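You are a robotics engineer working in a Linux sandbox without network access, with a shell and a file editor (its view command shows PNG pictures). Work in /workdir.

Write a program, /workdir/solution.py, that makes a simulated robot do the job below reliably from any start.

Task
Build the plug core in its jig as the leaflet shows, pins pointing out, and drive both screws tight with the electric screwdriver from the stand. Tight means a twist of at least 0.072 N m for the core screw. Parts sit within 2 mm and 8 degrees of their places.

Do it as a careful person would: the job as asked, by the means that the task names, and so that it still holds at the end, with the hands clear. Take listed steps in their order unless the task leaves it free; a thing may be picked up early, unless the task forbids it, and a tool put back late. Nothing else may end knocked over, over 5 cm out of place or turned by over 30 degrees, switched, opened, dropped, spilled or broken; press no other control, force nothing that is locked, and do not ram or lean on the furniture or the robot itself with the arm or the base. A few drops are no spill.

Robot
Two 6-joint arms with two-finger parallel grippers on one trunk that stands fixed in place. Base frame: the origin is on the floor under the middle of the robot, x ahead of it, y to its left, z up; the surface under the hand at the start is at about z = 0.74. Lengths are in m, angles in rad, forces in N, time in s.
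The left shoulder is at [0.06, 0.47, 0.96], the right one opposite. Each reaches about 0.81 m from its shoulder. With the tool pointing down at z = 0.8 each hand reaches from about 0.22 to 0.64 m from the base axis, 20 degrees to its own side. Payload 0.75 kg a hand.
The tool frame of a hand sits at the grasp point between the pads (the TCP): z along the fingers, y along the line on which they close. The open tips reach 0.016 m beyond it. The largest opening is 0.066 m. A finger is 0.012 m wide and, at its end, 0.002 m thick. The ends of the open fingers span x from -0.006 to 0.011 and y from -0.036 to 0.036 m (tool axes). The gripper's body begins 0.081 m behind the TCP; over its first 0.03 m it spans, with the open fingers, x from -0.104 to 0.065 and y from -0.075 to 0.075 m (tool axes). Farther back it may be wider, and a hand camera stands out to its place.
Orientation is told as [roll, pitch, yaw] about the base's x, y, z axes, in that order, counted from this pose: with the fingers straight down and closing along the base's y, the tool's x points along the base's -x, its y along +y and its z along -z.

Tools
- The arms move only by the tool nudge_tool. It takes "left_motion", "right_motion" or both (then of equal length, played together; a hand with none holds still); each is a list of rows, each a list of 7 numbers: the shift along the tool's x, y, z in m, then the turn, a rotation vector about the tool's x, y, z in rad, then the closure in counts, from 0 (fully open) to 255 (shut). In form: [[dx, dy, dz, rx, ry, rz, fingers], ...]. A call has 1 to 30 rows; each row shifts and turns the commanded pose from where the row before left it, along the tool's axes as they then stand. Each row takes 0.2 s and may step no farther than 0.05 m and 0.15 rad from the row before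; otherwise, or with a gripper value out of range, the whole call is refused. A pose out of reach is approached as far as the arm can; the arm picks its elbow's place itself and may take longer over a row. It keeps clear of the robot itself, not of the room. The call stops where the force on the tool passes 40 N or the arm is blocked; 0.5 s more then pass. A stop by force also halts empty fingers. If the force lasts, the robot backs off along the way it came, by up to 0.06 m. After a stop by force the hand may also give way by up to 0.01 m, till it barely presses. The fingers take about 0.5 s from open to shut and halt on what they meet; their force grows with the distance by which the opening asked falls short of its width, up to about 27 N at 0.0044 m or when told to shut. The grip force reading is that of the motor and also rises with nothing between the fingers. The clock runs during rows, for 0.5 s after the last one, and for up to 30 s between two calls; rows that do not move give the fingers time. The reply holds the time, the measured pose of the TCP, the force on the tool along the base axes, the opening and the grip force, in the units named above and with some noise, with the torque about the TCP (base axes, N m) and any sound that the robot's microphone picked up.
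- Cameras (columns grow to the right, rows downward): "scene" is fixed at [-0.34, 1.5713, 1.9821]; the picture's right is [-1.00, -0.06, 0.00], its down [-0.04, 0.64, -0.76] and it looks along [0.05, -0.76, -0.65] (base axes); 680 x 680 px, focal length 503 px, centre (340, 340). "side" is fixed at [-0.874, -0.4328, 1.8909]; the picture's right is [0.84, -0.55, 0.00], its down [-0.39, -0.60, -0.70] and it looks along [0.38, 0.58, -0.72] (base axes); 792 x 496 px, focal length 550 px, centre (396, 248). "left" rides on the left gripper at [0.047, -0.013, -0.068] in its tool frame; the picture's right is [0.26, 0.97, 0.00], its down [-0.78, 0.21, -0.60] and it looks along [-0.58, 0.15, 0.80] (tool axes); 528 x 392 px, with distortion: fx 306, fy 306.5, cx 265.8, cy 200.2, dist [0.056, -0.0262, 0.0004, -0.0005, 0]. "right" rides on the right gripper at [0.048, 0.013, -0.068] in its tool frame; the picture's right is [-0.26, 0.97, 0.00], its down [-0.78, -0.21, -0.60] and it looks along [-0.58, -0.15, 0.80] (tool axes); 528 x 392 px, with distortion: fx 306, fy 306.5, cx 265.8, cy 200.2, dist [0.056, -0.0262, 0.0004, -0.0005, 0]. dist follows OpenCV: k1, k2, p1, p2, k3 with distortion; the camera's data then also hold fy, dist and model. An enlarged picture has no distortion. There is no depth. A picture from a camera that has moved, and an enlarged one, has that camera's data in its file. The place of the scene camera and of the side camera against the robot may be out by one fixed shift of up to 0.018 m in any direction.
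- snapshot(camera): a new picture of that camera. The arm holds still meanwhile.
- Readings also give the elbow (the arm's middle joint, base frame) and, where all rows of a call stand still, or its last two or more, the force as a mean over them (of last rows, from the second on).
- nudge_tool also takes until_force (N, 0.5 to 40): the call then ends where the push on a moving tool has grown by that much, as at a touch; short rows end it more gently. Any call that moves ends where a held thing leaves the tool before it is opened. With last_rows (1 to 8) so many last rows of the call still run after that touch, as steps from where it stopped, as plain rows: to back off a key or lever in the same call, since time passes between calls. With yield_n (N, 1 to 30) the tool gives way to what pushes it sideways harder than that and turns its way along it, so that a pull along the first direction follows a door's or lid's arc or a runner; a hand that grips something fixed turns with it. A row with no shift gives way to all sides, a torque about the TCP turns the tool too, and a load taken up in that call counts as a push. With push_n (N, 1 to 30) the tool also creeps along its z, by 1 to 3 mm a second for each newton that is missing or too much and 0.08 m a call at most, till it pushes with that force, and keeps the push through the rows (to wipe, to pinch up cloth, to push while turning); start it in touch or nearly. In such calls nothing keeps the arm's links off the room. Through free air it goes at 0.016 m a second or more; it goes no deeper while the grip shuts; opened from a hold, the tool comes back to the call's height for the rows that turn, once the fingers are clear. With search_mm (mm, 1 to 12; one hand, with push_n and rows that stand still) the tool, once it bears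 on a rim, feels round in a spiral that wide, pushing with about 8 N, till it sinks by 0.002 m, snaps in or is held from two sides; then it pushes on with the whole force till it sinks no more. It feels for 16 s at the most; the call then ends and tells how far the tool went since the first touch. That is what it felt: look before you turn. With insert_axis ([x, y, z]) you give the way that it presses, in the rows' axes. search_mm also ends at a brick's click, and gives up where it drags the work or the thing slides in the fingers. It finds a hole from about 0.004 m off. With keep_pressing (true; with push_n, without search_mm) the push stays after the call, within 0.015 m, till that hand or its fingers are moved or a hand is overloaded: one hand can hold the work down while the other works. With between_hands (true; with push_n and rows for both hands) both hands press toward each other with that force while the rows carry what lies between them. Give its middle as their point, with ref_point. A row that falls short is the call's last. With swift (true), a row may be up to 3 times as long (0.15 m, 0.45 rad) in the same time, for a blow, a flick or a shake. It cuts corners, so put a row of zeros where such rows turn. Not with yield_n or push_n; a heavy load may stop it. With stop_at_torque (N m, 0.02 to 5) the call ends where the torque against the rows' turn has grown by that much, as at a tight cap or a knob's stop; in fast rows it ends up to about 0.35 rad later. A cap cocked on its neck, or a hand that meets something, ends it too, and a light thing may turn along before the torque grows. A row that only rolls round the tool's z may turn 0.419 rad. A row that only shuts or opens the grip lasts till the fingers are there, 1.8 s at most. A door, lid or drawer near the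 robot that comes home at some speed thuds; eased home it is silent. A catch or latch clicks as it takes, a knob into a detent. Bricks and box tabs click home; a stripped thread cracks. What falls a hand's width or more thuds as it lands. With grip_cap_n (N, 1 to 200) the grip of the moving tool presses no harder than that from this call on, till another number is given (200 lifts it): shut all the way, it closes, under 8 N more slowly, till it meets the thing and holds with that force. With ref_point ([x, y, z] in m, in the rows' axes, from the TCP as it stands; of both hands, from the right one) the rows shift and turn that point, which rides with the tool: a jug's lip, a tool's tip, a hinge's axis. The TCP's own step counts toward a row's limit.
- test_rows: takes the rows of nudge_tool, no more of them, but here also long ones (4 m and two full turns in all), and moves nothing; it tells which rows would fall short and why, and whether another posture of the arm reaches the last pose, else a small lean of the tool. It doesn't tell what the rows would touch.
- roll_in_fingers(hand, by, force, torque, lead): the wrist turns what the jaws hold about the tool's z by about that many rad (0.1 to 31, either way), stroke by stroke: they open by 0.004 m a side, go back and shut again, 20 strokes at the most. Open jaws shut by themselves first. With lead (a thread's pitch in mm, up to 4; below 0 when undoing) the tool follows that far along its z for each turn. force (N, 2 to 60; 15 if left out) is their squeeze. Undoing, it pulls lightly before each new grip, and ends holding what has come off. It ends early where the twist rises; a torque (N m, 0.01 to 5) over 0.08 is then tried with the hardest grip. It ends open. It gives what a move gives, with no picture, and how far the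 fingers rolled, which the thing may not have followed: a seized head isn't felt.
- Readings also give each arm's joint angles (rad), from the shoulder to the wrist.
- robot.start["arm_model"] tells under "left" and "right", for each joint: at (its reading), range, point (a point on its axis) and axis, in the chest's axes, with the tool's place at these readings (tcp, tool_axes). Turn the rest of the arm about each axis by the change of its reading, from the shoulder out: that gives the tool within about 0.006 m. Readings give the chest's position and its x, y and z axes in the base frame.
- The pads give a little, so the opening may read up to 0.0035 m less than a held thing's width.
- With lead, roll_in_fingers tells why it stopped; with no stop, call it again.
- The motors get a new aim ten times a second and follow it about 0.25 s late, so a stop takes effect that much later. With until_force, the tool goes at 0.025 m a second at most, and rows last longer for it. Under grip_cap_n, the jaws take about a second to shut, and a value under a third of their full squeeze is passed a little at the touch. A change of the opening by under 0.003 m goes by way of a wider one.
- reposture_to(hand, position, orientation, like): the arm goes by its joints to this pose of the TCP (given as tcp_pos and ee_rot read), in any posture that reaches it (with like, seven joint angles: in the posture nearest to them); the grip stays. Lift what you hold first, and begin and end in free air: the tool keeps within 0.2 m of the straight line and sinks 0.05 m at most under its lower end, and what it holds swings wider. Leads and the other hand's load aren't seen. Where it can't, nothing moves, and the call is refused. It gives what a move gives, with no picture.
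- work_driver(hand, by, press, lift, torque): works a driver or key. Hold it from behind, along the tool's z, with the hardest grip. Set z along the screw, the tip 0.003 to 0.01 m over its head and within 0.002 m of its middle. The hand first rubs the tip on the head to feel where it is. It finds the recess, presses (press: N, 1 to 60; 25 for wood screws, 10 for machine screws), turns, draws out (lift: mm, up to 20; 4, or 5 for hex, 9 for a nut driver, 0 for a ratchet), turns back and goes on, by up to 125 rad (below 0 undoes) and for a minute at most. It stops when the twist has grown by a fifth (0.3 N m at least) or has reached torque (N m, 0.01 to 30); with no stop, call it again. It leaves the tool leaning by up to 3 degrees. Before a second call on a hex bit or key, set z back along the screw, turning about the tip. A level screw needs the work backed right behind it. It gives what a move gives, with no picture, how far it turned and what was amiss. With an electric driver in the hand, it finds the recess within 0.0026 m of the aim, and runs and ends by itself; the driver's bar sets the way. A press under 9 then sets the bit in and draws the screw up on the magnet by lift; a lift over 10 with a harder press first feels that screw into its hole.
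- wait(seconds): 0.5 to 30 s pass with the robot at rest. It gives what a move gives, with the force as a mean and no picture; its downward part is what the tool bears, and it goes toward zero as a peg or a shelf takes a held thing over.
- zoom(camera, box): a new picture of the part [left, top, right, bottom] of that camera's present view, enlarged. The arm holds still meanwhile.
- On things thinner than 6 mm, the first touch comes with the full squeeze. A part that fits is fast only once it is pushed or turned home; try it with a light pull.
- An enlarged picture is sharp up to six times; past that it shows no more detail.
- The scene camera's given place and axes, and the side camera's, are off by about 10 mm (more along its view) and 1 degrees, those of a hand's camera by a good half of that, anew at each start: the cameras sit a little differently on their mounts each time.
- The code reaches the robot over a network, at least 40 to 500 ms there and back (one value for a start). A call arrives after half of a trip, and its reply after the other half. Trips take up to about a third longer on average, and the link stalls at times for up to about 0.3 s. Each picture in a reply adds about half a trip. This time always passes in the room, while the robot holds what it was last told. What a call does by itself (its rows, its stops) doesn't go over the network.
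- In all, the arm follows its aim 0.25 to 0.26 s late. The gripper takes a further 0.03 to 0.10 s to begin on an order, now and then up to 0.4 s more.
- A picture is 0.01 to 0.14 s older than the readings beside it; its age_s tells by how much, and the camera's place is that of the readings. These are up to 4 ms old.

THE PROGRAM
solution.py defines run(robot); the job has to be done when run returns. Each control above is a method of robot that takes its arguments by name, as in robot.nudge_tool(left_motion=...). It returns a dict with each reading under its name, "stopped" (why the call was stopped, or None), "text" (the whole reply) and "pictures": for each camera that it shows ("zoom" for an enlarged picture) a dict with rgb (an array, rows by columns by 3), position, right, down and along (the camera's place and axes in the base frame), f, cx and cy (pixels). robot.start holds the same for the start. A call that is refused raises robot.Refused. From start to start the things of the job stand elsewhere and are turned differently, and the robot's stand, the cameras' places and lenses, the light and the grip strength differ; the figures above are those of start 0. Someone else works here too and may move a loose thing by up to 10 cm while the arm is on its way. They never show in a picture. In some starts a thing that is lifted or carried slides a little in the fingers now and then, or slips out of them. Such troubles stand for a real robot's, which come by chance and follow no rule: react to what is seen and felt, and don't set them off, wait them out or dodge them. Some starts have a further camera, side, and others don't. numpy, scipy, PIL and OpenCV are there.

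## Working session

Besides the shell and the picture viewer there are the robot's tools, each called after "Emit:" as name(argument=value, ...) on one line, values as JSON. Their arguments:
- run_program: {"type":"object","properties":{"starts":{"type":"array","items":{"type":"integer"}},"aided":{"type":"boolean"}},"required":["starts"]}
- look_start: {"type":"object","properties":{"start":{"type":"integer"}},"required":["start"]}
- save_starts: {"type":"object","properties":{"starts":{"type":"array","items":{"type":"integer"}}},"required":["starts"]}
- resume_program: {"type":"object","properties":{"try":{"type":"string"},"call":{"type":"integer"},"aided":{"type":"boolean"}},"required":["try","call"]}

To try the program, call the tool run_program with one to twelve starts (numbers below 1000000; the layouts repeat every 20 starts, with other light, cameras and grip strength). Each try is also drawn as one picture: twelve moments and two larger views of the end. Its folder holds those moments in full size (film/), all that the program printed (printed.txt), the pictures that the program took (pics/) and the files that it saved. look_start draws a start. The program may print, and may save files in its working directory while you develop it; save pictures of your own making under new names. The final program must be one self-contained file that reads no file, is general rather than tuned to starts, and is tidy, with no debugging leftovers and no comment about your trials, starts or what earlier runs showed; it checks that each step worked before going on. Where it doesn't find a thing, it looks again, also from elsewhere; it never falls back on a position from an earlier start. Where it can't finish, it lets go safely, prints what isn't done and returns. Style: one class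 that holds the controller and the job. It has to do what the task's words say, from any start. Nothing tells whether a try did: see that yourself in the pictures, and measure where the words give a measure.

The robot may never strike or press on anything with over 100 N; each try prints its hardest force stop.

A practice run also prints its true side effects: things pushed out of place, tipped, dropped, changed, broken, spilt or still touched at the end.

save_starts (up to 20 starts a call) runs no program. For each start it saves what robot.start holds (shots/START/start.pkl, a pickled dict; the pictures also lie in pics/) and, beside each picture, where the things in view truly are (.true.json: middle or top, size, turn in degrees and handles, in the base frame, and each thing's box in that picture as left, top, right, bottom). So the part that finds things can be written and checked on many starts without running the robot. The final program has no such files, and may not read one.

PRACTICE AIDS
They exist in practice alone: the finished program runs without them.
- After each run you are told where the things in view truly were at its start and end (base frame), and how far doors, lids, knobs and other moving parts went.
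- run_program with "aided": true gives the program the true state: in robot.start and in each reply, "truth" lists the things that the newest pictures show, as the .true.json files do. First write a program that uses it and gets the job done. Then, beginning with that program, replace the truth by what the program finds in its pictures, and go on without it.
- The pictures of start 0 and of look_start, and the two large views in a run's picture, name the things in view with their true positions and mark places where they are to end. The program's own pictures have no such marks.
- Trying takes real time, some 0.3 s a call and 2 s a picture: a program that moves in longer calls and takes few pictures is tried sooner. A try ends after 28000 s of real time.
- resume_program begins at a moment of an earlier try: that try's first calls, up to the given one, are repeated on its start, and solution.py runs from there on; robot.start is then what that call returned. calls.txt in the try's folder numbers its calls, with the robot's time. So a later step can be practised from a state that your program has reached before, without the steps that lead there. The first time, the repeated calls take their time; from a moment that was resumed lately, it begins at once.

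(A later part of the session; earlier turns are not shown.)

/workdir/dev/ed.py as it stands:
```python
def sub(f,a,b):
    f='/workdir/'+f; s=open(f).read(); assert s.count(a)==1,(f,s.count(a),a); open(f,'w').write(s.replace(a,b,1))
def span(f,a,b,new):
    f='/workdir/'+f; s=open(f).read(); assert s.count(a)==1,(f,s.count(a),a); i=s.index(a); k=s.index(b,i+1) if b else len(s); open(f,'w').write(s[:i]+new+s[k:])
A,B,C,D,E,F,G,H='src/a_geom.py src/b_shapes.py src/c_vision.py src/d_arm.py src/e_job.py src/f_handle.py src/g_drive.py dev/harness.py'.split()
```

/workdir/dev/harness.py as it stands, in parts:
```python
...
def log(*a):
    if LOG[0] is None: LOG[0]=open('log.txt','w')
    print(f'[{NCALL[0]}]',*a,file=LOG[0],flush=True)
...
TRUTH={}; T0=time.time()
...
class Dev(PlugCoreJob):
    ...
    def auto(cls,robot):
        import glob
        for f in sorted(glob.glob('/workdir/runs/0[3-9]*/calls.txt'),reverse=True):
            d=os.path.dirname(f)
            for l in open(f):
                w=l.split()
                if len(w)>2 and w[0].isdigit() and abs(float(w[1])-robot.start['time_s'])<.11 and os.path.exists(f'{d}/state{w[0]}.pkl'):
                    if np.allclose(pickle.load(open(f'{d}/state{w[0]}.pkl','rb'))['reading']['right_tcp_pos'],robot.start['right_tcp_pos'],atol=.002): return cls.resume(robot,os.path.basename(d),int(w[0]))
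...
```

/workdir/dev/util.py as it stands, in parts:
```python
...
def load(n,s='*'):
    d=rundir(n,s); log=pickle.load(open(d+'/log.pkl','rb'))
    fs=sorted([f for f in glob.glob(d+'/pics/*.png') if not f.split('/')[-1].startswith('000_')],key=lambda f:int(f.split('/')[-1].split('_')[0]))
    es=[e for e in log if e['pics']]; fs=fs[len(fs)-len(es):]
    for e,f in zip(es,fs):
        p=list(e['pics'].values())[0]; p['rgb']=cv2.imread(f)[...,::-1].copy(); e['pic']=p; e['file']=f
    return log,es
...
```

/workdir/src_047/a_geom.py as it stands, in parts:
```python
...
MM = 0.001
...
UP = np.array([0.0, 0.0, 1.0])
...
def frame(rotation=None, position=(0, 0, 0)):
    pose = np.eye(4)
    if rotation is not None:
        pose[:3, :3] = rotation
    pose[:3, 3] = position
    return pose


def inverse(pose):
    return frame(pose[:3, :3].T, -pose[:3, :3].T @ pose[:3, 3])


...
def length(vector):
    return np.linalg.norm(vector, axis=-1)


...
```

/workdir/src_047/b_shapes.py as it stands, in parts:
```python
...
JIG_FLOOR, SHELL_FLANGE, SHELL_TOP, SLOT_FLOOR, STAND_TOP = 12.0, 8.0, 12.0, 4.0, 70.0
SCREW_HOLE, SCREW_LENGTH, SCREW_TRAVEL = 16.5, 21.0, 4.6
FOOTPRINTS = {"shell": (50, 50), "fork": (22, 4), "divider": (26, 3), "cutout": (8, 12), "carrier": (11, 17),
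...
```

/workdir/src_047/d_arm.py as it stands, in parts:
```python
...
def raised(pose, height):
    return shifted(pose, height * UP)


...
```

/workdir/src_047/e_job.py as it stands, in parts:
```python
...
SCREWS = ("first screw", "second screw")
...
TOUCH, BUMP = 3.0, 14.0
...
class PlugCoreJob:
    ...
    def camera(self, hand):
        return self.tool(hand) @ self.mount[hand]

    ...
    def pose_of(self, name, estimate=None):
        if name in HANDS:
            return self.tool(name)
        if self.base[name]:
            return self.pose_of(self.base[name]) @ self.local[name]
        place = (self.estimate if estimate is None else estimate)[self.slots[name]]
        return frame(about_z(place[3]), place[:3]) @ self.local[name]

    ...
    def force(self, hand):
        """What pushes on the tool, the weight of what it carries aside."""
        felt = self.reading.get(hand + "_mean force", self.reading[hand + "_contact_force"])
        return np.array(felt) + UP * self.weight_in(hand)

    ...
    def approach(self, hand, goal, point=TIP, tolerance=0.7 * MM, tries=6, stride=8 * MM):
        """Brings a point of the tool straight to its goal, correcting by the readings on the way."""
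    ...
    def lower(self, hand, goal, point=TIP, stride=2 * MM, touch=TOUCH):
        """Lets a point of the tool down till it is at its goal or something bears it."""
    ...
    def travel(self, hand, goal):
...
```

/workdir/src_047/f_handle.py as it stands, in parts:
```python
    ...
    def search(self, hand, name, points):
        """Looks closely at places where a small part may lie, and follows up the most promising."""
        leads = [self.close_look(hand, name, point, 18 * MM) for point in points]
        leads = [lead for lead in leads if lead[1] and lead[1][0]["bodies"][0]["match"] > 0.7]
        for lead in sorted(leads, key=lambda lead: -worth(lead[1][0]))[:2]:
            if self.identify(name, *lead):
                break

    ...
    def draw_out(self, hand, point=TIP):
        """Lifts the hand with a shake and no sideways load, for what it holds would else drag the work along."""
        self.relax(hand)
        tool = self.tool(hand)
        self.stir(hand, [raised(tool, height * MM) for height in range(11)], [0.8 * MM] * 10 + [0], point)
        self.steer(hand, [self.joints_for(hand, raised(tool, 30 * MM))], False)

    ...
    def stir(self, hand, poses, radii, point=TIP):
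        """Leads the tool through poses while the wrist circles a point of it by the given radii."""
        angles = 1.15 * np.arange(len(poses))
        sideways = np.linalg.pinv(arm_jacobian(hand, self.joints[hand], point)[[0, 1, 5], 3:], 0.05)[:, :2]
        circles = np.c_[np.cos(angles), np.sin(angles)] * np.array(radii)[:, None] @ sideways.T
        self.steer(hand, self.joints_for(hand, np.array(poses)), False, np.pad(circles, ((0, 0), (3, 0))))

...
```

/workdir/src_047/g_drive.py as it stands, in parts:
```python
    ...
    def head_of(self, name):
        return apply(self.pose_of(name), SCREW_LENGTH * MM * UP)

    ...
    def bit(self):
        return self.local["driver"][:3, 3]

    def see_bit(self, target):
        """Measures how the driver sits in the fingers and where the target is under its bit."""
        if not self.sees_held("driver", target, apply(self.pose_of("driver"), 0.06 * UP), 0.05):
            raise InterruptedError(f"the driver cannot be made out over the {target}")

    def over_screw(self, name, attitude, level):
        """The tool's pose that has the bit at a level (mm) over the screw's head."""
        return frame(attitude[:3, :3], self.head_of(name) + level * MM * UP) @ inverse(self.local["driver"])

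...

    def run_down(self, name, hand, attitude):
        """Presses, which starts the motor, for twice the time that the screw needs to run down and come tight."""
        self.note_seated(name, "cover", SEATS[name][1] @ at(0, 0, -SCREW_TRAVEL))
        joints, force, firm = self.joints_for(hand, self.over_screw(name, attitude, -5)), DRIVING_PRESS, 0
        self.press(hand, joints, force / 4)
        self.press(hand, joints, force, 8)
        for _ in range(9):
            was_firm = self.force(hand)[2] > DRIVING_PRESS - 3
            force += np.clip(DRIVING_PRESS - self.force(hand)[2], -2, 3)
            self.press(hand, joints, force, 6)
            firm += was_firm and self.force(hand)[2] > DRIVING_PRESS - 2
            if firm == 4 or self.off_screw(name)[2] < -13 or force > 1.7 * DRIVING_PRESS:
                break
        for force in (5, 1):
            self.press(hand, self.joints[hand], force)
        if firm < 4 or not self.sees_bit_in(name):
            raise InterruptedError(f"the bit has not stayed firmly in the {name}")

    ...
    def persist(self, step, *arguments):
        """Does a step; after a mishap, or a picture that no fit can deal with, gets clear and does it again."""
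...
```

View /workdir/v/m.png

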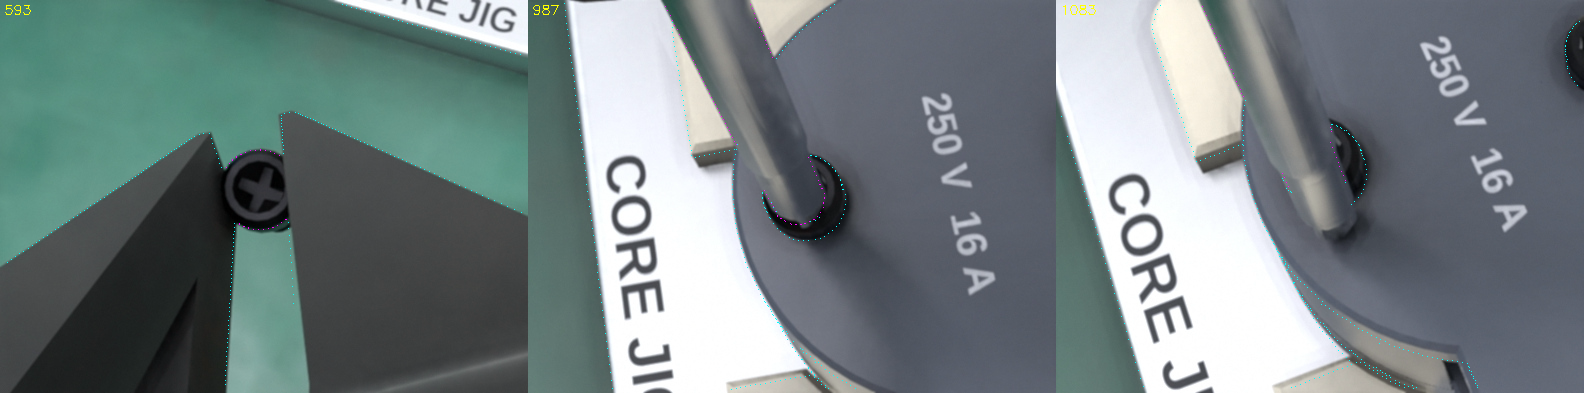

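```bash
cd /workdir; cat > dev/sc.py <<'E'
import glob,re,sys,numpy as np
for d in sorted(sum([glob.glob(f'/workdir/runs/{p}') for p in sys.argv[1:]],[])):
    out=[]; first={}; last={}; felt=[]
    for l in open(d+'/log.txt'):
        if 'S check' not in l: continue
        off=np.array(re.search(r'check \[(.*?)\]',l).group(1).split(),float); T=eval(l[l.index('[(['):])
        sc=[t for t in T if t[1] is not None and t[0][2]<0.8]; tip=[t for t in T if t[1] is None]
        if not tip or not sc: continue
        s=min(sc,key=lambda t:np.hypot(*(np.array(t[0])-tip[0][0])[:2])); true=(np.array(tip[0][0])-s[0])*1000-(0,0,10.5); e=off-true
        k=round(s[0][0]/0.011); first.setdefault(k,s[2]); last[k]=s[2]
        out.append('%s%.0f,%.0f,%.0f'%('d' if s[0][2]<.771 else 'u',*e)+('[%d]'%((first[k]-s[2])%360) if s[0][2]<.771 else ''))
    print(d[-12:].replace('start',''),' '.join(out[:6]).replace('-0','0'))
E
python dev/sc.py '044*' '046*' '047*'
```

```text
044_107 u-1,1,-3 d-1,0,-2[142] u0,1,-1 d0,1,-2[251]
044_122 u0,1,0 d0,1,-2[278] u0,2,-2 d0,1,-3[282]
044_125 u0,0,-1 d-1,0,-2[277] u0,1,-2 d-1,1,-5[281]
044_128 u0,0,-1 d0,0,3[117] u-1,1,-2 d-1,1,-3[278]
044_129 u0,-1,0 d0,0,-2[278] u-1,2,-2 d0,2,-5[280]
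044_130 u0,0,-1 d0,0,-2[272] u0,0,-4 d0,2,-4[288]
044_131 u0,0,-1 d1,0,-2[317] u-1,1,-1 d-1,1,-3[280]
044_135 u0,0,2 u0,0,2 d0,1,-1[291] u0,0,-1 d-1,1,-2[274]
044_136 
044_139 u0,0,-1 d0,1,0[278] u-1,1,-4 d0,1,-4[279]
046_136 u0,0,-1 d0,0,-2[275] u-1,1,-2 d-1,1,-3[270]
046_140 u0,2,-2 d0,0,-1[113] u-1,-3,-1 u0,1,-3 d0,2,-4[158]
046_141 
046_143 u0,0,0 d-1,0,-3[279] u-1,0,-6 u-2,1,1 u-1,1,2 d-1,1,-4[277]
046_144 
046_146 u0,0,-3 d0,-1,-2[281] u0,0,0 u0,-1,0 d0,0,-1[236]
046_152 u0,1,1 d0,0,-2[281] u0,1,-3 d0,2,-6[288]
046_153 
046_154 u0,0,-1 d0,0,-2[285] u0,1,-4 d0,1,-3[277]
046_156 u0,0,-2 d-1,0,-2[5] u-1,0,-1 d-1,0,-1[357]
046_157 u-1,0,1 u0,1,-1 d0,0,-2[280] u0,1,0 d0,1,-3[277]
046_158 u0,0,-1 d-1,0,-2[280] u0,1,-1 u0,0,1 d-1,1,-2[282]
047_141 u0,0,1 d0,2,0[271] u1,2,-3 u0,2,-3 u1,2,-4 u0,3,-3
047_144 u-1,0,-2 d0,1,2[276] u-1,0,-1 d-1,1,-2[280]
047_153 u0,1,-2 d0,1,-1[329] u-1,2,-5 d-1,2,-6[280]
047_162 u0,0,-2 d0,1,-2[280] u1,1,-4 d0,1,-4[281]
047_168 u0,0,0 d1,0,1[282] u-1,1,-2 d-1,1,-3[275]
047_169 u1,-1,2 u-1,-2,1 u0,-1,0 d0,0,1[281] u0,1,-2 d0,-1,-2[275]
047_170 u1,0,0 d0,0,-1[280] u0,1,-3 d0,2,-6[234] d-1,2,-4[235] d0,5,-6[235]
047_171 d0,1,3[0] d0,0,3[59] u-1,1,-4 d-1,1,-3[88]
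047_172 u0,0,0 d0,0,2[65] u0,1,-4 d-1,2,-6[272]
047_174 u0,0,-1 d0,1,1[280] u-1,2,-2 d-1,2,-4[272]
047_175 u0,0,1 d0,0,2[273] u-1,2,-6 d-1,1,-4[271]
047_178 u1,-1,-3 d-1,1,-4[273] u0,1,-4 u0,1,-4 d0,1,-4[277]
```

```bash
cd /workdir; ls dev; grep -l roll_in dev/*.py; ./lg 47_172 780 860 170 "CHECKPOINT|MAP|TRUTH|travel|study|approach|held" | head -30
```

```text
base.py
bk.py
c1.py
depth.py
drop.py
drv.pkl
e2.py
e3.py
e4.py
e5.py
e6.py
e7.py
e8.py
ed.py
feelstat.py
fing.pkl
full.py
h10.py
h2.py
h3.py
h4.py
h5.py
h6.py
h7.py
h8.py
h9.py
harness.py
heldstat.py
hold.py
holds.pkl
holdset.py
hv.py
idset.py
kin.py
lay.py
lay2.py
m1.py
m10.py
m11.py
m12.py
m13.py
m14.py
m2.py
m3.py
m4.py
m5.py
m6.py
m7.py
m8.py
m9.py
mod.py
mont.py
mv.py
mv2.py
ov.py
p1.py
p2.py
p3.py
p4.py
plat.py
quick.py
sc.py
st.py
stall.py
standv.pkl
t1.py
t2.py
t3.py
t4.py
t5.py
t6.py
t7.py
t8.py
t9.py
top.py
util.py
wire.py
x.py
[784]SITS 2screw True
[789]SITS 2screw True
[789]STEP drive 1screw
[789]PLAN driver right lean 70 (np.int64(42), 0) at (595.5 -175.7 746.0|0.0 0.0 -89.6) stand 0.8s
[791]RESET right [-2.15 -7.7  13.75 -1.16  1.46  0.52] (-0.6 -0.4 -0.8|-0.2 0.2 -0.0)
[802]pinch driver 42 41.5
[825]stir  [-1.1 -2.1  5.4] -2.5
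[827]S check [ 0.07 -0.22 -1.99] [-1.1, -2.1, 2.9] [([0.537, 0.04, 0.773], 0, 104.0), ([0.504, 0.04, 0.774], 0, -2.0), ([0.537, 0.041, 0.935], 0, -90.0), ([0.537, 0.04, 0
[828]FELT 4.0 [-3.2 -2.6  4.2] [-1.19  1.14  0.48]
[829]FELT 16.0 [-1.46 -1.99 14.49] [-1.26  2.53 -1.92]
[830]FELT 17.5 [-1.61 -1.07 15.78] [-1.26  2.59 -3.36]
[831]FELT 17.7 [-0.6  -0.39 15.72] [-1.38  3.73 -3.64]
[832]FELT 18.0 [-0.65 -0.22 15.68] [-1.84  3.57 -4.38]
[833]FELT 18.3 [ 0.84  1.27 15.32] [-2.    4.23 -3.75]
[834]FELT 5.0 [-2.4 -0.3  1.4] [-1.9   4.29 -3.64]
[835]FELT 1.0 [-3.1 -1.3 -0.4] [-2.26  3.71 -3.26]
[837]S check [-0.18 -0.11  0.65] [-3.1, -1.3, -2.9] [([0.537, 0.039, 0.769], 0, 39.0), ([0.504, 0.04, 0.774], 0, -3.0), ([0.536, 0.044, 0.931], 2, -90.0), ([0.537, 0.039,
[839]stir  [ 0.7  0.3 -3.6] -0.0
[840]STEP drive 2screw
[853]stir  [-1.1  0.   1.9] -2.5
[855]S check [-0.48  0.47 -5.55] [-1.1, 0.0, -0.6] [([0.537, 0.039, 0.769], 0, 39.0), ([0.504, 0.04, 0.774], 0, -3.0), ([0.504, 0.04, 0.936], 0, -90.0), ([0.504, 0.039, 0
[856]FELT 4.0 [-2.  -0.4  2.8] [-1.88  2.07 -0.22]
[857]FELT 16.0 [ 0.1   0.82 11.77] [-1.91  1.94 -2.6 ]
[858]FELT 19.0 [ 0.74  0.6  13.13] [-1.96  1.63 -5.31]
[859]FELT 21.9 [ 0.57  0.35 17.41] [-2.72  2.72 -5.69]
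[860]FELT 20.5 [-0.15  0.19 16.38] [-3.12  1.81 -6.18]
```

```bash
cd /workdir; cat > dev/sc2.py <<'E'
import glob,re,sys,numpy as np
out=[]
for d in sorted(sum([glob.glob(f'/workdir/runs/{p}') for p in sys.argv[1:]],[])):
    first=None; last={}; driving=False
    for l in open(d+'/log.txt'):
        if 'STEP drive' in l: driving=True
        if '] TRUTH' in l and not driving: first=[t for t in eval(l[l.index('TRUTH')+6:]) if t[0].endswith(' screw')]
        if 'S check' in l:
            for t in eval(l[l.index('[(['):]):
                for k,f in enumerate(first):
                    if t[1] is not None and t[0][2]<0.8 and abs(t[0][0]*1000-f[1])<5: last[k]=(f[4]-t[2])%360
    if last: out.append(d[-12:].replace('start','')+' '+'/'.join('%d'%last[k] for k in sorted(last)))
print('; '.join(out))
E
python dev/sc2.py '033*' '036*' '044*' '046*' '047*'
```

```text
/033_21 274/277; /033_27 275/279; /033_28 284/288; /033_29 276/292; /033_30 281/280; /033_32 279/283; /033_33 275/287; /033_34 271/272; /033_36 268/298; /033_41 67/287; /033_42 273/283; /033_59 277/271; /036_35 279/295; /036_37 284/290; /036_38 283/285; /036_40 292/275; /036_45 308/276; /036_51 296/283; /036_64 284/277; /036_66 64/291; /036_79 158/2; 044_107 269/278; 044_122 278/281; 044_125 280/283; 044_128 276/279; 044_129 279/281; 044_130 272/281; 044_131 281/280; 044_135 291/273; 044_139 278/280; 046_136 274/271; 046_140 291/279; 046_143 278/280; 046_146 282/267; 046_152 282/293; 046_154 286/278; 046_156 280/276; 046_157 279/280; 046_158 280/284; 047_141 273/276; 047_144 276/279; 047_153 278/279; 047_162 281/281; 047_168 283/277; 047_169 279/275; 047_170 279/268; 047_171 61/277; 047_172 287/273; 047_174 280/273; 047_175 272/271; 047_178 273/278
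```

```bash
cd /workdir; ./lg 47_171 640 720 230 "CHECKPOINT|MAP|TRUTH|travel|study|held" | sed -E 's/0\.([0-9]{3})/\1/g' | head -44; grep CHECKPOINT runs/047_start171/log.txt | tail -8 | tr '\n' ' '; grep "TRUTH" runs/047_start171/log.txt | tail -1 | grep -o "('e screw[^)]*)"
```

```text
[642]SITS 2screw True
[642]STEP drive 1screw
[642]PLAN driver right lean 70 (np.int64(42), 0) at (492.3 -174.7 746.0|0.0 0.0 -89.6) stand 0.8s
[651]approach 4 (1.1 -1.0 1.3|-0.1 -0.3 -0.1)
[653]approach 1 (-0.3 -0.5 1.0|0.1 0.0 0.2)
[654]pinch driver 42 41.7
[665]approach 11 (-3.5 -0.5 -4.8|-0.1 0.6 -0.3)
[670]approach 3 (1.1 0.6 1.4|0.3 0.0 0.0)
[676]approach 5 (-0.4 -0.2 0.1|-0.0 0.1 0.2)
[677]stir  [-2.8 -0.5  2.3] -2.5
[679]S check [ 0.15 -0.33  1.01] [-2.8, -0.5, -0.2] [([437, 039, 769], 2, -122.0), ([404, 0.04, 774], 0, -142.0), ([438, 039, 931], 0, -70.0), ([437, 038, 778], None, 0.0)]
[680]FELT 4.0 [-0.3  0.3  2.7] [-0.06 -0.2  -3.91]
[681]FELT 16.0 [ 0.88  1.31 12.69] [-0.88  0.44 -2.56]
[682]FELT 19.0 [ 0.82  1.08 15.16] [-0.69  0.09 -4.17]
[683]FELT 19.8 [ 0.71 -0.16 16.56] [-0.56 -0.4  -4.51]
[684]FELT 19.3 [-0.01 -0.32 15.81] [-0.13 -1.34 -5.5 ]
[685]FELT 19.5 [-0.19 -0.72 16.16] [-0.2  -1.5  -5.59]
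[686]FELT 19.3 [ 0.51 -0.33 15.88] [-0.13 -0.9  -5.15]
[687]FELT 5.0 [ 0.1  2.8 -0.9] [-0.14 -1.03 -5.05]
[688]FELT 1.0 [ 0.8  1.3 -0.4] [-0.46 -1.03 -5.25]
[690]S check [-0.54  0.41 -0.87] [0.8, 1.3, -2.9] [([437, 039, 0.77], 0, 179.0), ([404, 0.04, 774], 0, -143.0), ([439, 038, 0.93], 1, -71.0), ([436, 039, 777], None, -4429.7)]
[692]stir  [ 0.1  0.7 -2.2] -0.0
[693]STEP drive 2screw
[697]approach 2 (-0.7 0.6 -1.5|0.1 0.1 0.0)
[702]approach 4 (-0.2 -0.0 -0.6|-0.5 0.4 -0.1)
[703]stir  [-0.6 -1.4  5.7] -2.5
[705]S check [-0.85  1.09 -5.39] [-0.6, -1.4, 3.2] [([436, 0.04, 769], 0, -180.0), ([403, 0.04, 773], 0, 29.0), ([404, 0.04, 935], 0, -71.0), ([403, 0.04, 782], None, -4620.2)]
[706]FELT 4.0 [ 0.2 -0.5  2.9] [-1.03  0.98  0.01]
[707]FELT 16.0 [ 0.57  1.24 13.11] [-1.    0.78 -2.08]
[708]FELT 18.9 [ 1.32  1.51 14.77] [-0.58  0.33 -4.41]
[709]FELT 20.1 [ 0.1   0.32 16.65] [-1.37 -0.86 -4.84]
[710]FELT 19.5 [-0.24 -0.08 16.65] [-1.62 -0.9  -5.46]
[711]FELT 18.8 [-0.57 -1.13 16.57] [-1.58 -0.92 -5.27]
[712]FELT 5.0 [3.4 3.2 3.1] [-1.67  0.05 -4.87]
[713]FELT 1.0 [2.5 1.6 0.7] [-1.71  0.04 -4.95]
[715]S check [-0.91  0.97 -4.47] [2.5, 1.6, -1.8] [([437, 039, 769], 0, 179.0), ([404, 0.04, 769], 0, -59.0), ([403, 037, 931], 1, -71.0), ([404, 0.04, 778], None, -8939.1)]
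[717]stir  [ 1.2  1.3 -2.5] -0.0
[718]STEP return_driver
[642] CHECKPOINT fit t=963 [693] CHECKPOINT drive t=1033 [718] CHECKPOINT drive t=1064 [747] CHECKPOINT return_driver t=1091 [751] CHECKPOINT settle_core t=1105 [752] CHECKPOINT is_seen_seated t=1105 [753] CHECKPOINT is_seen_seated t=1105 [755] CHECKPOINT free_hands t=1117 ('e screw', 436, 39, 769, -120.0, 0)
('e screw', 404, 40, 774, -142.0, 0)
```

```bash
cd /workdir/dev; python - <<'E'
from ed import *
span(G,'    def over_screw','    def run_down','''    def bit_sight(self):
        """The line from the bit to the camera, per unit of height; pictures tell little of places along it."""
        sight = self.camera(self.base["driver"])[:3, 3] - self.pose_of("driver")[:3, 3]
        return sight / sight[2]

    def over_screw(self, name, attitude, offset):
        """The tool's pose that has the bit at an offset (mm) from the top of the screw's head."""
        return frame(attitude[:3, :3], self.head_of(name) + offset * MM) @ inverse(self.local["driver"])

    def off_screw(self, name):
        return (self.pose_of("driver")[:3, 3] - self.head_of(name)) / MM

    def sees_bit_in(self, name):
        """Whether the bit, which bears on something and so is about as high as the head, is in its recess."""
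        self.see_bit("cover")
        too_high = (self.off_screw(name)[2] + RECESS_DEPTH) * MM
        self.estimate[self.slots[self.base["driver"]][14:]] -= too_high * self.bit_sight()
        return length(self.off_screw(name)[:2]) < 2.2

    def set_bit(self, name, hand, attitude):
        """Brings the bit down on the screw's head along the line of sight, and stirs till it drops into the recess."""
        def on_sight(level):
            return self.over_screw(name, attitude, level * self.bit_sight())

        self.travel(hand, self.over_screw(name, attitude, 20 * UP))
        for _ in range(3):
            for level, tolerance in ((8, 1.7 * MM), (4, 0.7 * MM)):
                self.see_bit("cover")
                self.approach(hand, on_sight(level), self.bit(), tolerance)
            while level > -9 and self.force(hand)[2] < TOUCH:
                level -= 1.5
                self.lower(hand, on_sight(level), self.bit())
            self.load[hand] = -2.5
            self.stir(hand, [raised(on_sight(self.off_screw(name)[2]), -3 * MM)] * 8, [MM] * 7 + [0], self.bit())
            if self.sees_bit_in(name):
                return
            self.draw_out(hand, self.bit())
        raise InterruptedError(f"the bit does not find the head of the {name}")

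''')
sub(G,'self.over_screw(name, attitude, -5))','self.over_screw(name, attitude, -5 * UP))')
sub(B,'SCREW_HOLE, SCREW_LENGTH, SCREW_TRAVEL = 16.5, 21.0, 4.6','SCREW_HOLE, SCREW_LENGTH, SCREW_TRAVEL, RECESS_DEPTH = 16.5, 21.0, 4.6, 2.5')
E
cat x.py | head -20; cat > x.py <<'E'
def run(robot):
    s=Dev.auto(robot)
    for n in SCREWS+SCREWS: s.persist(s.drive,n)
E
cd ..; ./mk x; for r in 033_start41 036_start66 036_start79; do grep "TRUTH" runs/$r/log.txt | tail -1 | grep -o "('e screw[^)]*)" | tr '\n' ' '; grep "CHECKPOINT drive" runs/$r/log.txt | tr '\n' ' '; echo; done
```

```text
def run(robot):
    j=Dev(Counted(robot)); rng=np.random.default_rng(int(abs(robot.start['left_tcp_pos'][0])*1e4+abs(robot.start['right_tcp_pos'][1])*1e5)); out=[]
    for k in HANDS: j.reset_aim(k)
    print(robot.start['chest position'],robot.start['chest axes'])
    for h,sg in (('left',1),('right',-1)):
      for opening in (22,56):
        j.travel(h,hand_pose((0.33,sg*0.1,1.02),-sg*1.0,0)); j.set_fingers(h,opening)
        def test(*goals):
            rows=[step_between(a,b).tolist()+[j.closure[h]] for a,b in zip((forward(h,j.aim[h]),*goals),goals)]
            return robot.test_rows(**{h+'_motion':rows})['text']
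        n=0
        while n<10:
            head=-sg*1.1+rng.uniform(-2.6,2.6); pitch=rng.uniform(-25,25)*DEG; skew=rng.choice([0,0,12,-12]); z=rng.uniform(0.745,0.775); y=sg*rng.uniform(0,.15)
            P=lambda x: hand_pose((x,y,z),head,pitch)@skewed(skew)
            if not all(np.isfinite(strain(backward(h,P(x)))) for x in (.18,.3)): continue
            mid=forward(h,(j.aim[h]+backward(h,P(.34)))/2)
            lo,hi=0.15,0.31; why=''
            for _ in range(7):
                x=(lo+hi)/2; t=test(mid,P(.34),P(x))
                if t.startswith('every'): hi=x
('e screw', 536, 140, 769, -128.0, 0) ('e screw', 503, 140, 769, 19.0, 0) [687] CHECKPOINT drive t=945 [707] CHECKPOINT drive t=969 
('e screw', 436, -11, 769, -151.0, 0) ('e screw', 404, -10, 774, -158.0, 0) [626] CHECKPOINT drive t=868 [649] CHECKPOINT drive t=898 
('e screw', 525, -66, 772, 80.0, 14) ('e screw', 535, -95, 784, 111.0, 14) 
```

Emit:
resume_program(try="047_start171", call=718, aided=true)

```text
start 171: the program ran to its end; ended at 1240 s after 154 calls; force stops 0; side effects: hc tools power is still touched; picture: runs/048_start171/film.png
truly, at the start (base frame, m): core shell middle [0.384, 0.267, 0.75], turned 154.0 degrees; core cover middle [0.315, 0.138, 0.752], turned -83.0 degrees; contact fork middle [0.388, -0.095, 0.752], turned -94.0 degrees; contact fork middle [0.384, -0.147, 0.752], turned -94.0 degrees; divider middle [0.38, -0.201, 0.752], turned -94.0 degrees; prong carrier middle [0.341, -0.131, 0.752], turned -94.0 degrees; core screw middle [0.338, -0.176, 0.755], turned -94.0 degrees; core screw middle [0.336, -0.208, 0.755], turned -94.0 degrees; electric cross screwdriver middle [0.489, -0.18, 0.899], turned -90.0 degrees; way bar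 (green end pushed in: it drives in; red: o middle [0.484, -0.18, 0.848], slid to 0.005 (shut -0.005, open 0.005); electric cross screwdriver shaft middle [0.49, -0.18, 0.795], turned to 0.0 degrees (shut 0.0, open 360.0); core parts holder middle [0.362, -0.146, 0.745], turned -94.0 degrees; shell tray middle [0.344, 0.204, 0.747], turned -119.0 degrees; core leaflet middle [0.636, 0.235, 0.873], turned -93.0 degrees
truly, at the end (base frame, m): core shell middle [0.42, 0.035, 0.758], turned -91.0 degrees; core cover middle [0.42, 0.036, 0.768], turned -91.0 degrees; contact fork middle [0.427, 0.033, 0.764], turned -91.0 degrees; prong carrier middle [0.42, 0.004, 0.764], turned -91.0 degrees; core screw middle [0.437, 0.039, 0.769], turned 177.0 degrees; core screw middle [0.404, 0.04, 0.769], turned -64.0 degrees; electric cross screwdriver middle [0.398, 0.044, 0.961], turned -70.0 degrees; way bar (green end pushed in: it drives in; red: o middle [0.395, 0.041, 0.911], slid to 0.005 (shut -0.005, open 0.005); electric cross screwdriver shaft middle [0.4, 0.041, 0.857], turned to -22112.1 degrees (shut 0.0, open 360.0); core parts holder middle [0.36, -0.146, 0.745], turned -94.0 degrees; shell tray middle [0.344, 0.204, 0.747], turned -119.0 degrees; rocker switch middle [0.325, 0.565, 0.765], turned -90.0 degrees; cord inlet middle [0.325, 0.507, 0.755], turned -90.0 degrees; surge module middle [0.325, 0.623, 0.754], turned -90.0 degrees; strip parts tray middle [0.395, 0.565, 0.747], turned -90.0 degrees; core leaflet middle [0.636, 0.235, 0.873], turned -93.0 degrees
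truly, parts that move: way bar (green end pushed in: it drives in; red: o slides from -5 (shut) to 5 (open) mm: 5 at the start, 5 to 5 on the way, 5 at the end; electric cross screwdriver shaft turns from 0 (shut) to 360 (open) degrees: 0 at the start, -22112.7 to 0 on the way, -22112.1 at the end
```

```bash
cd /workdir; ./lg 48_171 700 900 200 "CHECKPOINT|MAP|TRUTH|travel|study|held|FELT|approach" | sed -E 's/0\.([0-9]{3})/\1/g; s/\(\[[0-9., ]*9[0-9]*\], [0-9], -?[0-9.]*\), //' | head -60
```

```text
[718]STEP drive 1screw
[736]lower 4 (0.4 0.5 1.3|0.4 -0.1 -0.3) [-2.4 -1.7 -0.6] 
[736]lower 0 (0.2 0.9 -0.2|0.4 -0.1 -0.3) [-2.4 -1.7 -0.6] 
[738]lower 2 (-0.1 -0.6 -0.3|0.1 -0.2 -0.0) [-0.8 -1.9  0.3] 
[741]lower 3 (-0.4 -0.4 -1.2|0.1 -0.1 -0.1) [ 0.7 -1.2  3.4] 
[742]stir  [ 2.1  1.7 -0.7] -2.5
[744]S check [-0.34  0.95 -2.41] [2.1, 1.7, -3.2] [([404, 0.04, 769], 0, -58.0), ([437, 041, 931], 0, -70.0), ([437, 0.04, 778], None, -8939.3)]
[755]S check [-0.68  1.11 -2.26] [0.6, 0.5, -3.2] [([404, 0.04, 769], 0, -59.0), ([439, 038, 931], 1, -71.0), ([436, 039, 778], None, -12480.8)]
[757]stir  [ 0.7 -0.5 -2.2] -0.0
[758]STEP drive 2screw
[774]lower 3 (1.0 0.4 0.7|0.2 0.0 -0.1) [-0.3 -1.1 -0.4] 
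[776]lower 2 (0.2 0.2 -0.1|0.1 0.1 0.0) [-0.8 -0.2  0. ] 
[778]lower 2 (0.5 -1.3 -0.3|-0.1 0.5 -0.2) [-1.2 -0.2  0.4] 
[779]lower 1 (0.7 -0.4 -0.4|0.1 0.4 -0.3) [-1.5 -0.6  0.2] 
[781]lower 2 (0.7 -0.7 -0.4|0.0 0.1 0.1) [-0.6  0.4 -0.4] 
[783]lower 2 (-0.5 0.2 -0.4|-0.0 0.2 0.1) [ 0.  -0.6  1.1] 
[786]lower 3 (-0.2 -0.3 -1.6|-0.3 0.0 0.3) [-1.2 -2.5  3.8] 
[787]stir  [-1.5 -3.5  4.9] -2.5
[789]S check [-0.23  0.43 -2.59] [-1.5, -3.5, 2.4] [([404, 0.04, 769], 0, -59.0), ([404, 041, 931], 0, -70.0), ([404, 041, 778], None, -12480.7)]
[799]S check [-0.36  0.64 -2.4 ] [0.2, -0.8, -2.6] [([404, 0.04, 769], 0, -64.0), ([401, 043, 931], 1, -70.0), ([404, 0.04, 778], None, -15421.4)]
[801]stir  [ 0.2  0.  -2.4] -0.0
[802]STEP drive 1screw
[815]lower 2 (0.2 1.2 0.2|0.1 0.1 0.1) [-2.2 -1.4  0. ] 
[816]lower 1 (0.6 1.0 -0.1|0.1 -0.0 -0.0) [-2.8 -1.9  0.9] 
[819]lower 3 (0.4 -0.2 -0.6|-0.3 -0.1 0.1) [-1.5 -1.1  3.2] 
[820]stir  [-0.5 -1.4  4.3] -2.5
[822]S check [-0.58  1.41 -2.62] [-0.5, -1.4, 1.8] [([404, 0.04, 769], 0, -64.0), ([437, 0.04, 0.93], 0, -71.0), ([437, 039, 777], None, -15421.3)]
[833]S check [-0.43  0.81 -2.57] [-2.3, -0.9, -3.7] [([437, 039, 0.77], 0, 177.0), ([439, 038, 0.93], 1, -71.0), ([436, 039, 777], None, -19018.5)]
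[835]stir  [ 3.   1.7 -1.4] -0.0
[836]STEP drive 2screw
[849]lower 2 (-0.7 0.0 0.4|0.1 0.0 -0.0) [ 0.8 -0.8 -0.1] 
[851]lower 2 (0.9 -0.7 0.3|0.1 -0.1 -0.1) [ 0.  -0.1  0.4] 
[853]lower 2 (-0.5 0.2 0.9|0.0 0.3 -0.2) [ 0.1  0.7 -0.8] 
[853]lower 0 (-0.7 0.6 -0.6|0.0 0.3 -0.2) [ 0.1  0.7 -0.8] 
[856]lower 3 (-0.0 -0.3 -1.2|-0.0 0.0 0.1) [-0.9 -3.9  3.4] 
[857]stir  [-1.7 -3.   4.1] -2.5
[859]S check [-0.35  0.78 -2.53] [-1.7, -3.0, 1.6] [([404, 041, 769], 0, -63.0), ([404, 041, 931], 0, -70.0), ([404, 041, 778], None, -19018.6)]
[869]S check [-0.37  0.95 -2.5 ] [-1.1, -1.1, -0.6] [([404, 0.04, 769], 0, -64.0), ([401, 045, 931], 2, -70.0), ([404, 0.04, 778], None, -22112.2)]
[871]stir  [ 1.1  0.9 -1.6] -0.0
```

```bash
cd /workdir; cat dev/holdset.py; grep -h "HOLD .* screw" runs/047*/log.txt | sed -E 's/.*screw (True|False) \(.*\| /\1 /' | tr '\n' ';'; echo; ./lg 47_169 330 560 200 "CHECKPOINT|MAP|TRUTH|travel|study|held|FELT|approach|stir|close|RESET" | grep -A12 "STEP fit cutout" | head -30
```

```text
import sys; sys.path[:0]=['/workdir','/workdir/dev']
from ov import *
import re
D=[]
for d in sorted(sum([glob.glob(f'/workdir/runs/{r}_start*') for r in sys.argv[1:]],[])):
    T={}; first=True
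    for l in open(d+'/log.txt'):
        if ' pinch ' in l: first=True
        m=re.match(r'\[(\d+)\]\s+HOLD.* true (\S+)',l)
        if m: T[int(m[1])]=(None if m[2]=='None' else float(m[2]),first); first=False
    for e in fits(d):
        if e['tag']=='hold' and e['n'] in T: e.update(true=T[e['n']][0],first=T[e['n']][1],run=d.split('/')[-1].replace('_start','_')[1:],name=list(e['groups'])[0]); D.append(e)
pickle.dump(D,open('/workdir/dev/holds.pkl','wb')); print(len(D))
True 0.0 -0.0 -0.6) tilt 0>0 true 4;True -0.0 -3.0 0.8) tilt 1>3 true 1;True 2.6 -2.9 -2.1) tilt 0>4 true 3;True 2.7 -2.9 -4.4) tilt 0>5 true 5;True 0.0 0.0 0.4) tilt 0>0 true 2;True 1.9 -3.0 -1.0) tilt 0>4 true 2;True -1.6 0.0 2.5) tilt 0>3 true 5;True 1.9 0.0 -3.1) tilt 0>4 true 6;True -2.1 -3.0 2.1) tilt 0>4 true 4;True -4.1 0.1 5.8) tilt 1>7 true 8;True 0.0 -0.0 0.0) tilt 1>1 true 1;True 0.2 -6.1 -2.8) tilt 0>7 true 3;True 3.5 -0.0 -3.4) tilt 0>5 true 5;True 9.8 13.7 1.1) tilt 0>17 true 5;True -4.2 -3.0 -4.9) tilt 128>131 true 131;True -0.3 -3.0 5.8) tilt 0>7 true 6;True 0.1 6.1 -2.3) tilt 0>7 true 6;True 0.0 -3.0 -1.1) tilt 0>3 true 1;True 2.1 6.1 -1.5) tilt 0>7 true 9;True -2.9 0.0 -0.3) tilt 0>3 true 3;True 2.9 -0.0 0.7) tilt 0>3 true 7;True 2.0 -0.0 -2.0) tilt 0>3 true 3;True 0.0 -0.0 -0.4) tilt 0>0 true 0;True -1.9 0.0 2.8) tilt 0>3 true 3;True -2.3 -2.9 3.4) tilt 0>5 true 4;True -1.9 -0.0 0.9) tilt 0>2 true 2;True -4.2 -0.0 3.0) tilt 0>5 true 4;
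```

```bash
cd /workdir; grep -n "MISHAP\|PLAN cutout\|pinch cutout\|IDENT cutout" runs/047_start169/log.txt | cut -c1-220; n=$(grep "pinch cutout" runs/047_start169/log.txt | head -1 | sed -E 's/\[([0-9]+)\].*/\1/'); ./lg 47_169 $((n-22)) $((n+2)) 160; for r in runs/047*; do echo -n "${r: -3} feel=$(grep -c FEEL $r/log.txt) put=$(grep -c 'PUT DOWN' $r/log.txt) sitsF=$(grep -c 'SITS.*False' $r/log.txt); "; done
```

```text
93:[66]  IDENT cutout True 12s L169 [0.96 0.66 0.46] [ 538. -245.  745.] t91; F166 [0.75 0.72 0.55] [ 539. -249.  748.] t0; TRUE [(341, 152, 748, 0)]
241:[301] PLAN cutout right lean 32 (np.int64(12), 0) at (539.0 -236.7 745.1 | -93.9 -73.0 -176.1) stand 25.7s
248:[323]   pinch cutout 12 18.0
249:[323] MISHAP the fingers missed the cutout
253:[328] PLAN cutout right lean 34 (np.int64(12), 0) at (540.3 -236.4 745.7 | -101.1 -72.9 -168.0) stand 23.6s
261:[356]   pinch cutout 12 18.0
262:[356] MISHAP the fingers missed the cutout
338:[423]  IDENT cutout False 10s F-17 [0.   0.36 0.75] [474.  75. 758.] t90; L-44 [0.   0.46 0.16] [474.  78. 763.] t16; TRUE [(341, 152, 748, 0)]
392:[465]  IDENT cutout False 11s L0 [0. 0. 0.] [456.  20. 749.] t91; L0 [0. 0. 0.] [453.  17. 751.] t89; TRUE [(341, 152, 748, 0)]
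401:[474]  IDENT cutout False 7s L7 [1.   0.27 1.  ] [453.  12. 754.] t91; L7 [1. 0. 0.] [456.  19. 756.] t72; TRUE [(341, 152, 748, 0)]
454:[515]  IDENT cutout True 5s F797 [0.98 0.96 1.  ] [346. 153. 748.] t0; F791 [0.98 0.96 0.99] [346. 153. 748.] t0; TRUE [(341, 152, 748, 0)]
455:[515] PLAN cutout left lean 12 (np.int64(12), 0) at (345.6 152.7 740.0 | 0.0 0.0 -139.9) None 0.2s
462:[536]   pinch cutout 12 10.7
[301]study l jig 0.96/1510 (-0.2 0.2 0.5|0.1 0.2 -0.1) shell 0.94/1962 (0.1 0.4|-0.3) 1fork 0.97/266 (-0.1 0.5|0.6) 2fork 0.95/223 (-0.2 0.5|0.1) divider 0.98/3
[301]SITS divider True
[301]STEP fit cutout
[301]PLAN cutout right lean 32 (np.int64(12), 0) at (539.0 -236.7 745.1|-93.9 -73.0 -176.1) stand 25.7s
[305]travel r [0.23 0.83 1.54 1.01 0.61 0.85] (2.1 3.6 -0.0|0.1 0.1 0.1)
[306]study r stand 0.87/852 (-0.7 0.2 0.1|0.0 0.0 -0.0) cutout 0.72/255 (1.1 1.6 -0.0|0.2 0.6 0.5)
[308]approach 2 (-0.4 0.9 -0.5|-0.1 0.2 0.4)
[309]study r stand 0.66/517 (0.9 0.4 -1.3|-0.0 0.0 -0.4) cutout 0.61/400 (-0.5 -0.2 -0.0|0.6 1.6 -1.5)
[313]approach 4 (0.0 -0.4 0.5|0.0 -0.2 -0.3)
[320]lower 6 (-0.6 0.8 -2.5|0.4 -0.1 -0.0) [-3.  -2.9  4.5] 
[323]pinch cutout 12 18.0
[323]MISHAP the fingers missed the cutout
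141 feel=9 put=1 sitsF=6; 144 feel=9 put=0 sitsF=1; 153 feel=13 put=2 sitsF=0; 162 feel=9 put=0 sitsF=0; 168 feel=10 put=0 sitsF=0; 169 feel=9 put=0 sitsF=0; 170 feel=11 put=2 sitsF=5; 171 feel=10 put=0 sitsF=0; 172 feel=11 put=2 sitsF=1; 174 feel=11 put=0 sitsF=0; 175 feel=9 put=0 sitsF=0; 178 feel=9 put=0 sitsF=0; 
```

```bash
cd /workdir; cat > dev/id2.py <<'E'
import glob,re,numpy as np
for d in sorted(glob.glob('/workdir/runs/04[2-7]*')+glob.glob('/workdir/runs/036*')):
    for l in open(d+'/log.txt'):
        m=re.search(r'\[(\d+)\]  IDENT (.*?) (True|False) \d+s (\w)(-?\d+) \[(.*?)\] \[(.*?)\].*TRUE (.*)',l)
        if m and m[3]=='True':
            p=np.array(m[7].split(),float); T=eval(m[8]); e=min([np.linalg.norm(p-t[:3]) for t in T],default=999); ms=np.array(m[6].split(),float)
            if e>25 or ms.mean()<0.85: print(d[-12:],m[1],m[2],m[4]+m[5],ms,'%.2f'%ms.mean(),'OK' if e<25 else 'WRONG %s'%p)
E
python dev/id2.py; python dev/ov.py 47_169 306 309
```

```text
/036_start23 105 cutout F629 [0.88 0.94 0.71] 0.84 OK
/036_start79 120 cutout F291 [0.91 0.69 0.95] 0.85 WRONG [ 583. -212.  744.]
042_start103 273 second fork F241 [0.85 0.77 0.91] 0.84 OK
042_start103 747 first screw F332 [0.83 0.83 0.85] 0.84 OK
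042_start103 941 second screw F317 [0.88 0.78 0.86] 0.84 OK
042_start111 278 second fork F410 [0.72 0.87 0.73] 0.77 OK
042_start113 269 second fork L99 [0.79 0.8  0.65] 0.75 OK
042_start113 305 second fork L94 [0.8  0.85 0.82] 0.82 OK
042_start113 369 second fork L109 [0.93 0.87 0.59] 0.80 OK
042_start113 431 second fork F478 [0.83 0.91 0.76] 0.83 OK
042_start113 453 second fork F415 [0.77 0.94 0.71] 0.81 OK
042_start113 508 second fork F373 [0.86 0.79 0.72] 0.79 OK
042_start113 530 second fork F410 [0.91 0.84 0.77] 0.84 OK
042_start113 1063 first screw F312 [0.89 0.73 0.9 ] 0.84 OK
042_start113 1130 first screw F330 [0.77 0.8  0.91] 0.83 OK
042_start114 288 second fork F203 [0.74 0.57 0.76] 0.69 OK
042_start114 406 divider F168 [0.68 0.69 0.68] 0.68 OK
042_start114 460 divider F187 [0.95 0.94 0.88] 0.92 WRONG [368.  57. 762.]
042_start114 519 divider F353 [0.77 0.77 0.73] 0.76 WRONG [252.  -7. 742.]
042_start114 580 divider F348 [0.86 0.69 0.67] 0.74 WRONG [251.  -9. 742.]
042_start114 609 divider F357 [0.79 0.77 0.69] 0.75 WRONG [256.  -6. 742.]
042_start114 646 divider F414 [0.8  0.83 0.67] 0.77 WRONG [257.  -9. 742.]
042_start114 681 divider F350 [0.75 0.75 0.77] 0.76 WRONG [254.  -9. 742.]
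042_start114 714 divider F361 [0.78 0.82 0.59] 0.73 WRONG [254.  -8. 742.]
042_start114 758 divider F319 [0.81 0.65 0.72] 0.73 WRONG [259. -11. 748.]
042_start114 800 divider F393 [0.89 0.75 0.71] 0.78 WRONG [256.  -7. 748.]
042_start114 832 divider F237 [0.88 0.62 0.6 ] 0.70 WRONG [255.  -6. 748.]
042_start117 427 carrier F429 [0.78 0.67 0.73] 0.73 OK
042_start117 474 carrier F591 [0.87 0.76 0.89] 0.84 OK
042_start117 529 carrier F547 [0.83 0.73 0.94] 0.83 OK
042_start118 450 second fork F180 [0.69 0.84 0.64] 0.72 OK
044_start136 700 carrier F673 [0.9  0.8  0.82] 0.84 OK
046_start152 656 first screw F337 [0.77 0.79 0.79] 0.78 OK
046_start156 73 cutout F175 [0.88 0.77 0.48] 0.71 WRONG [460. -63. 748.]
047_start169 66 cutout L169 [0.96 0.66 0.46] 0.69 WRONG [ 538. -245.  745.]
047_start170 753 second screw F463 [0.83 0.78 0.81] 0.81 OK
```

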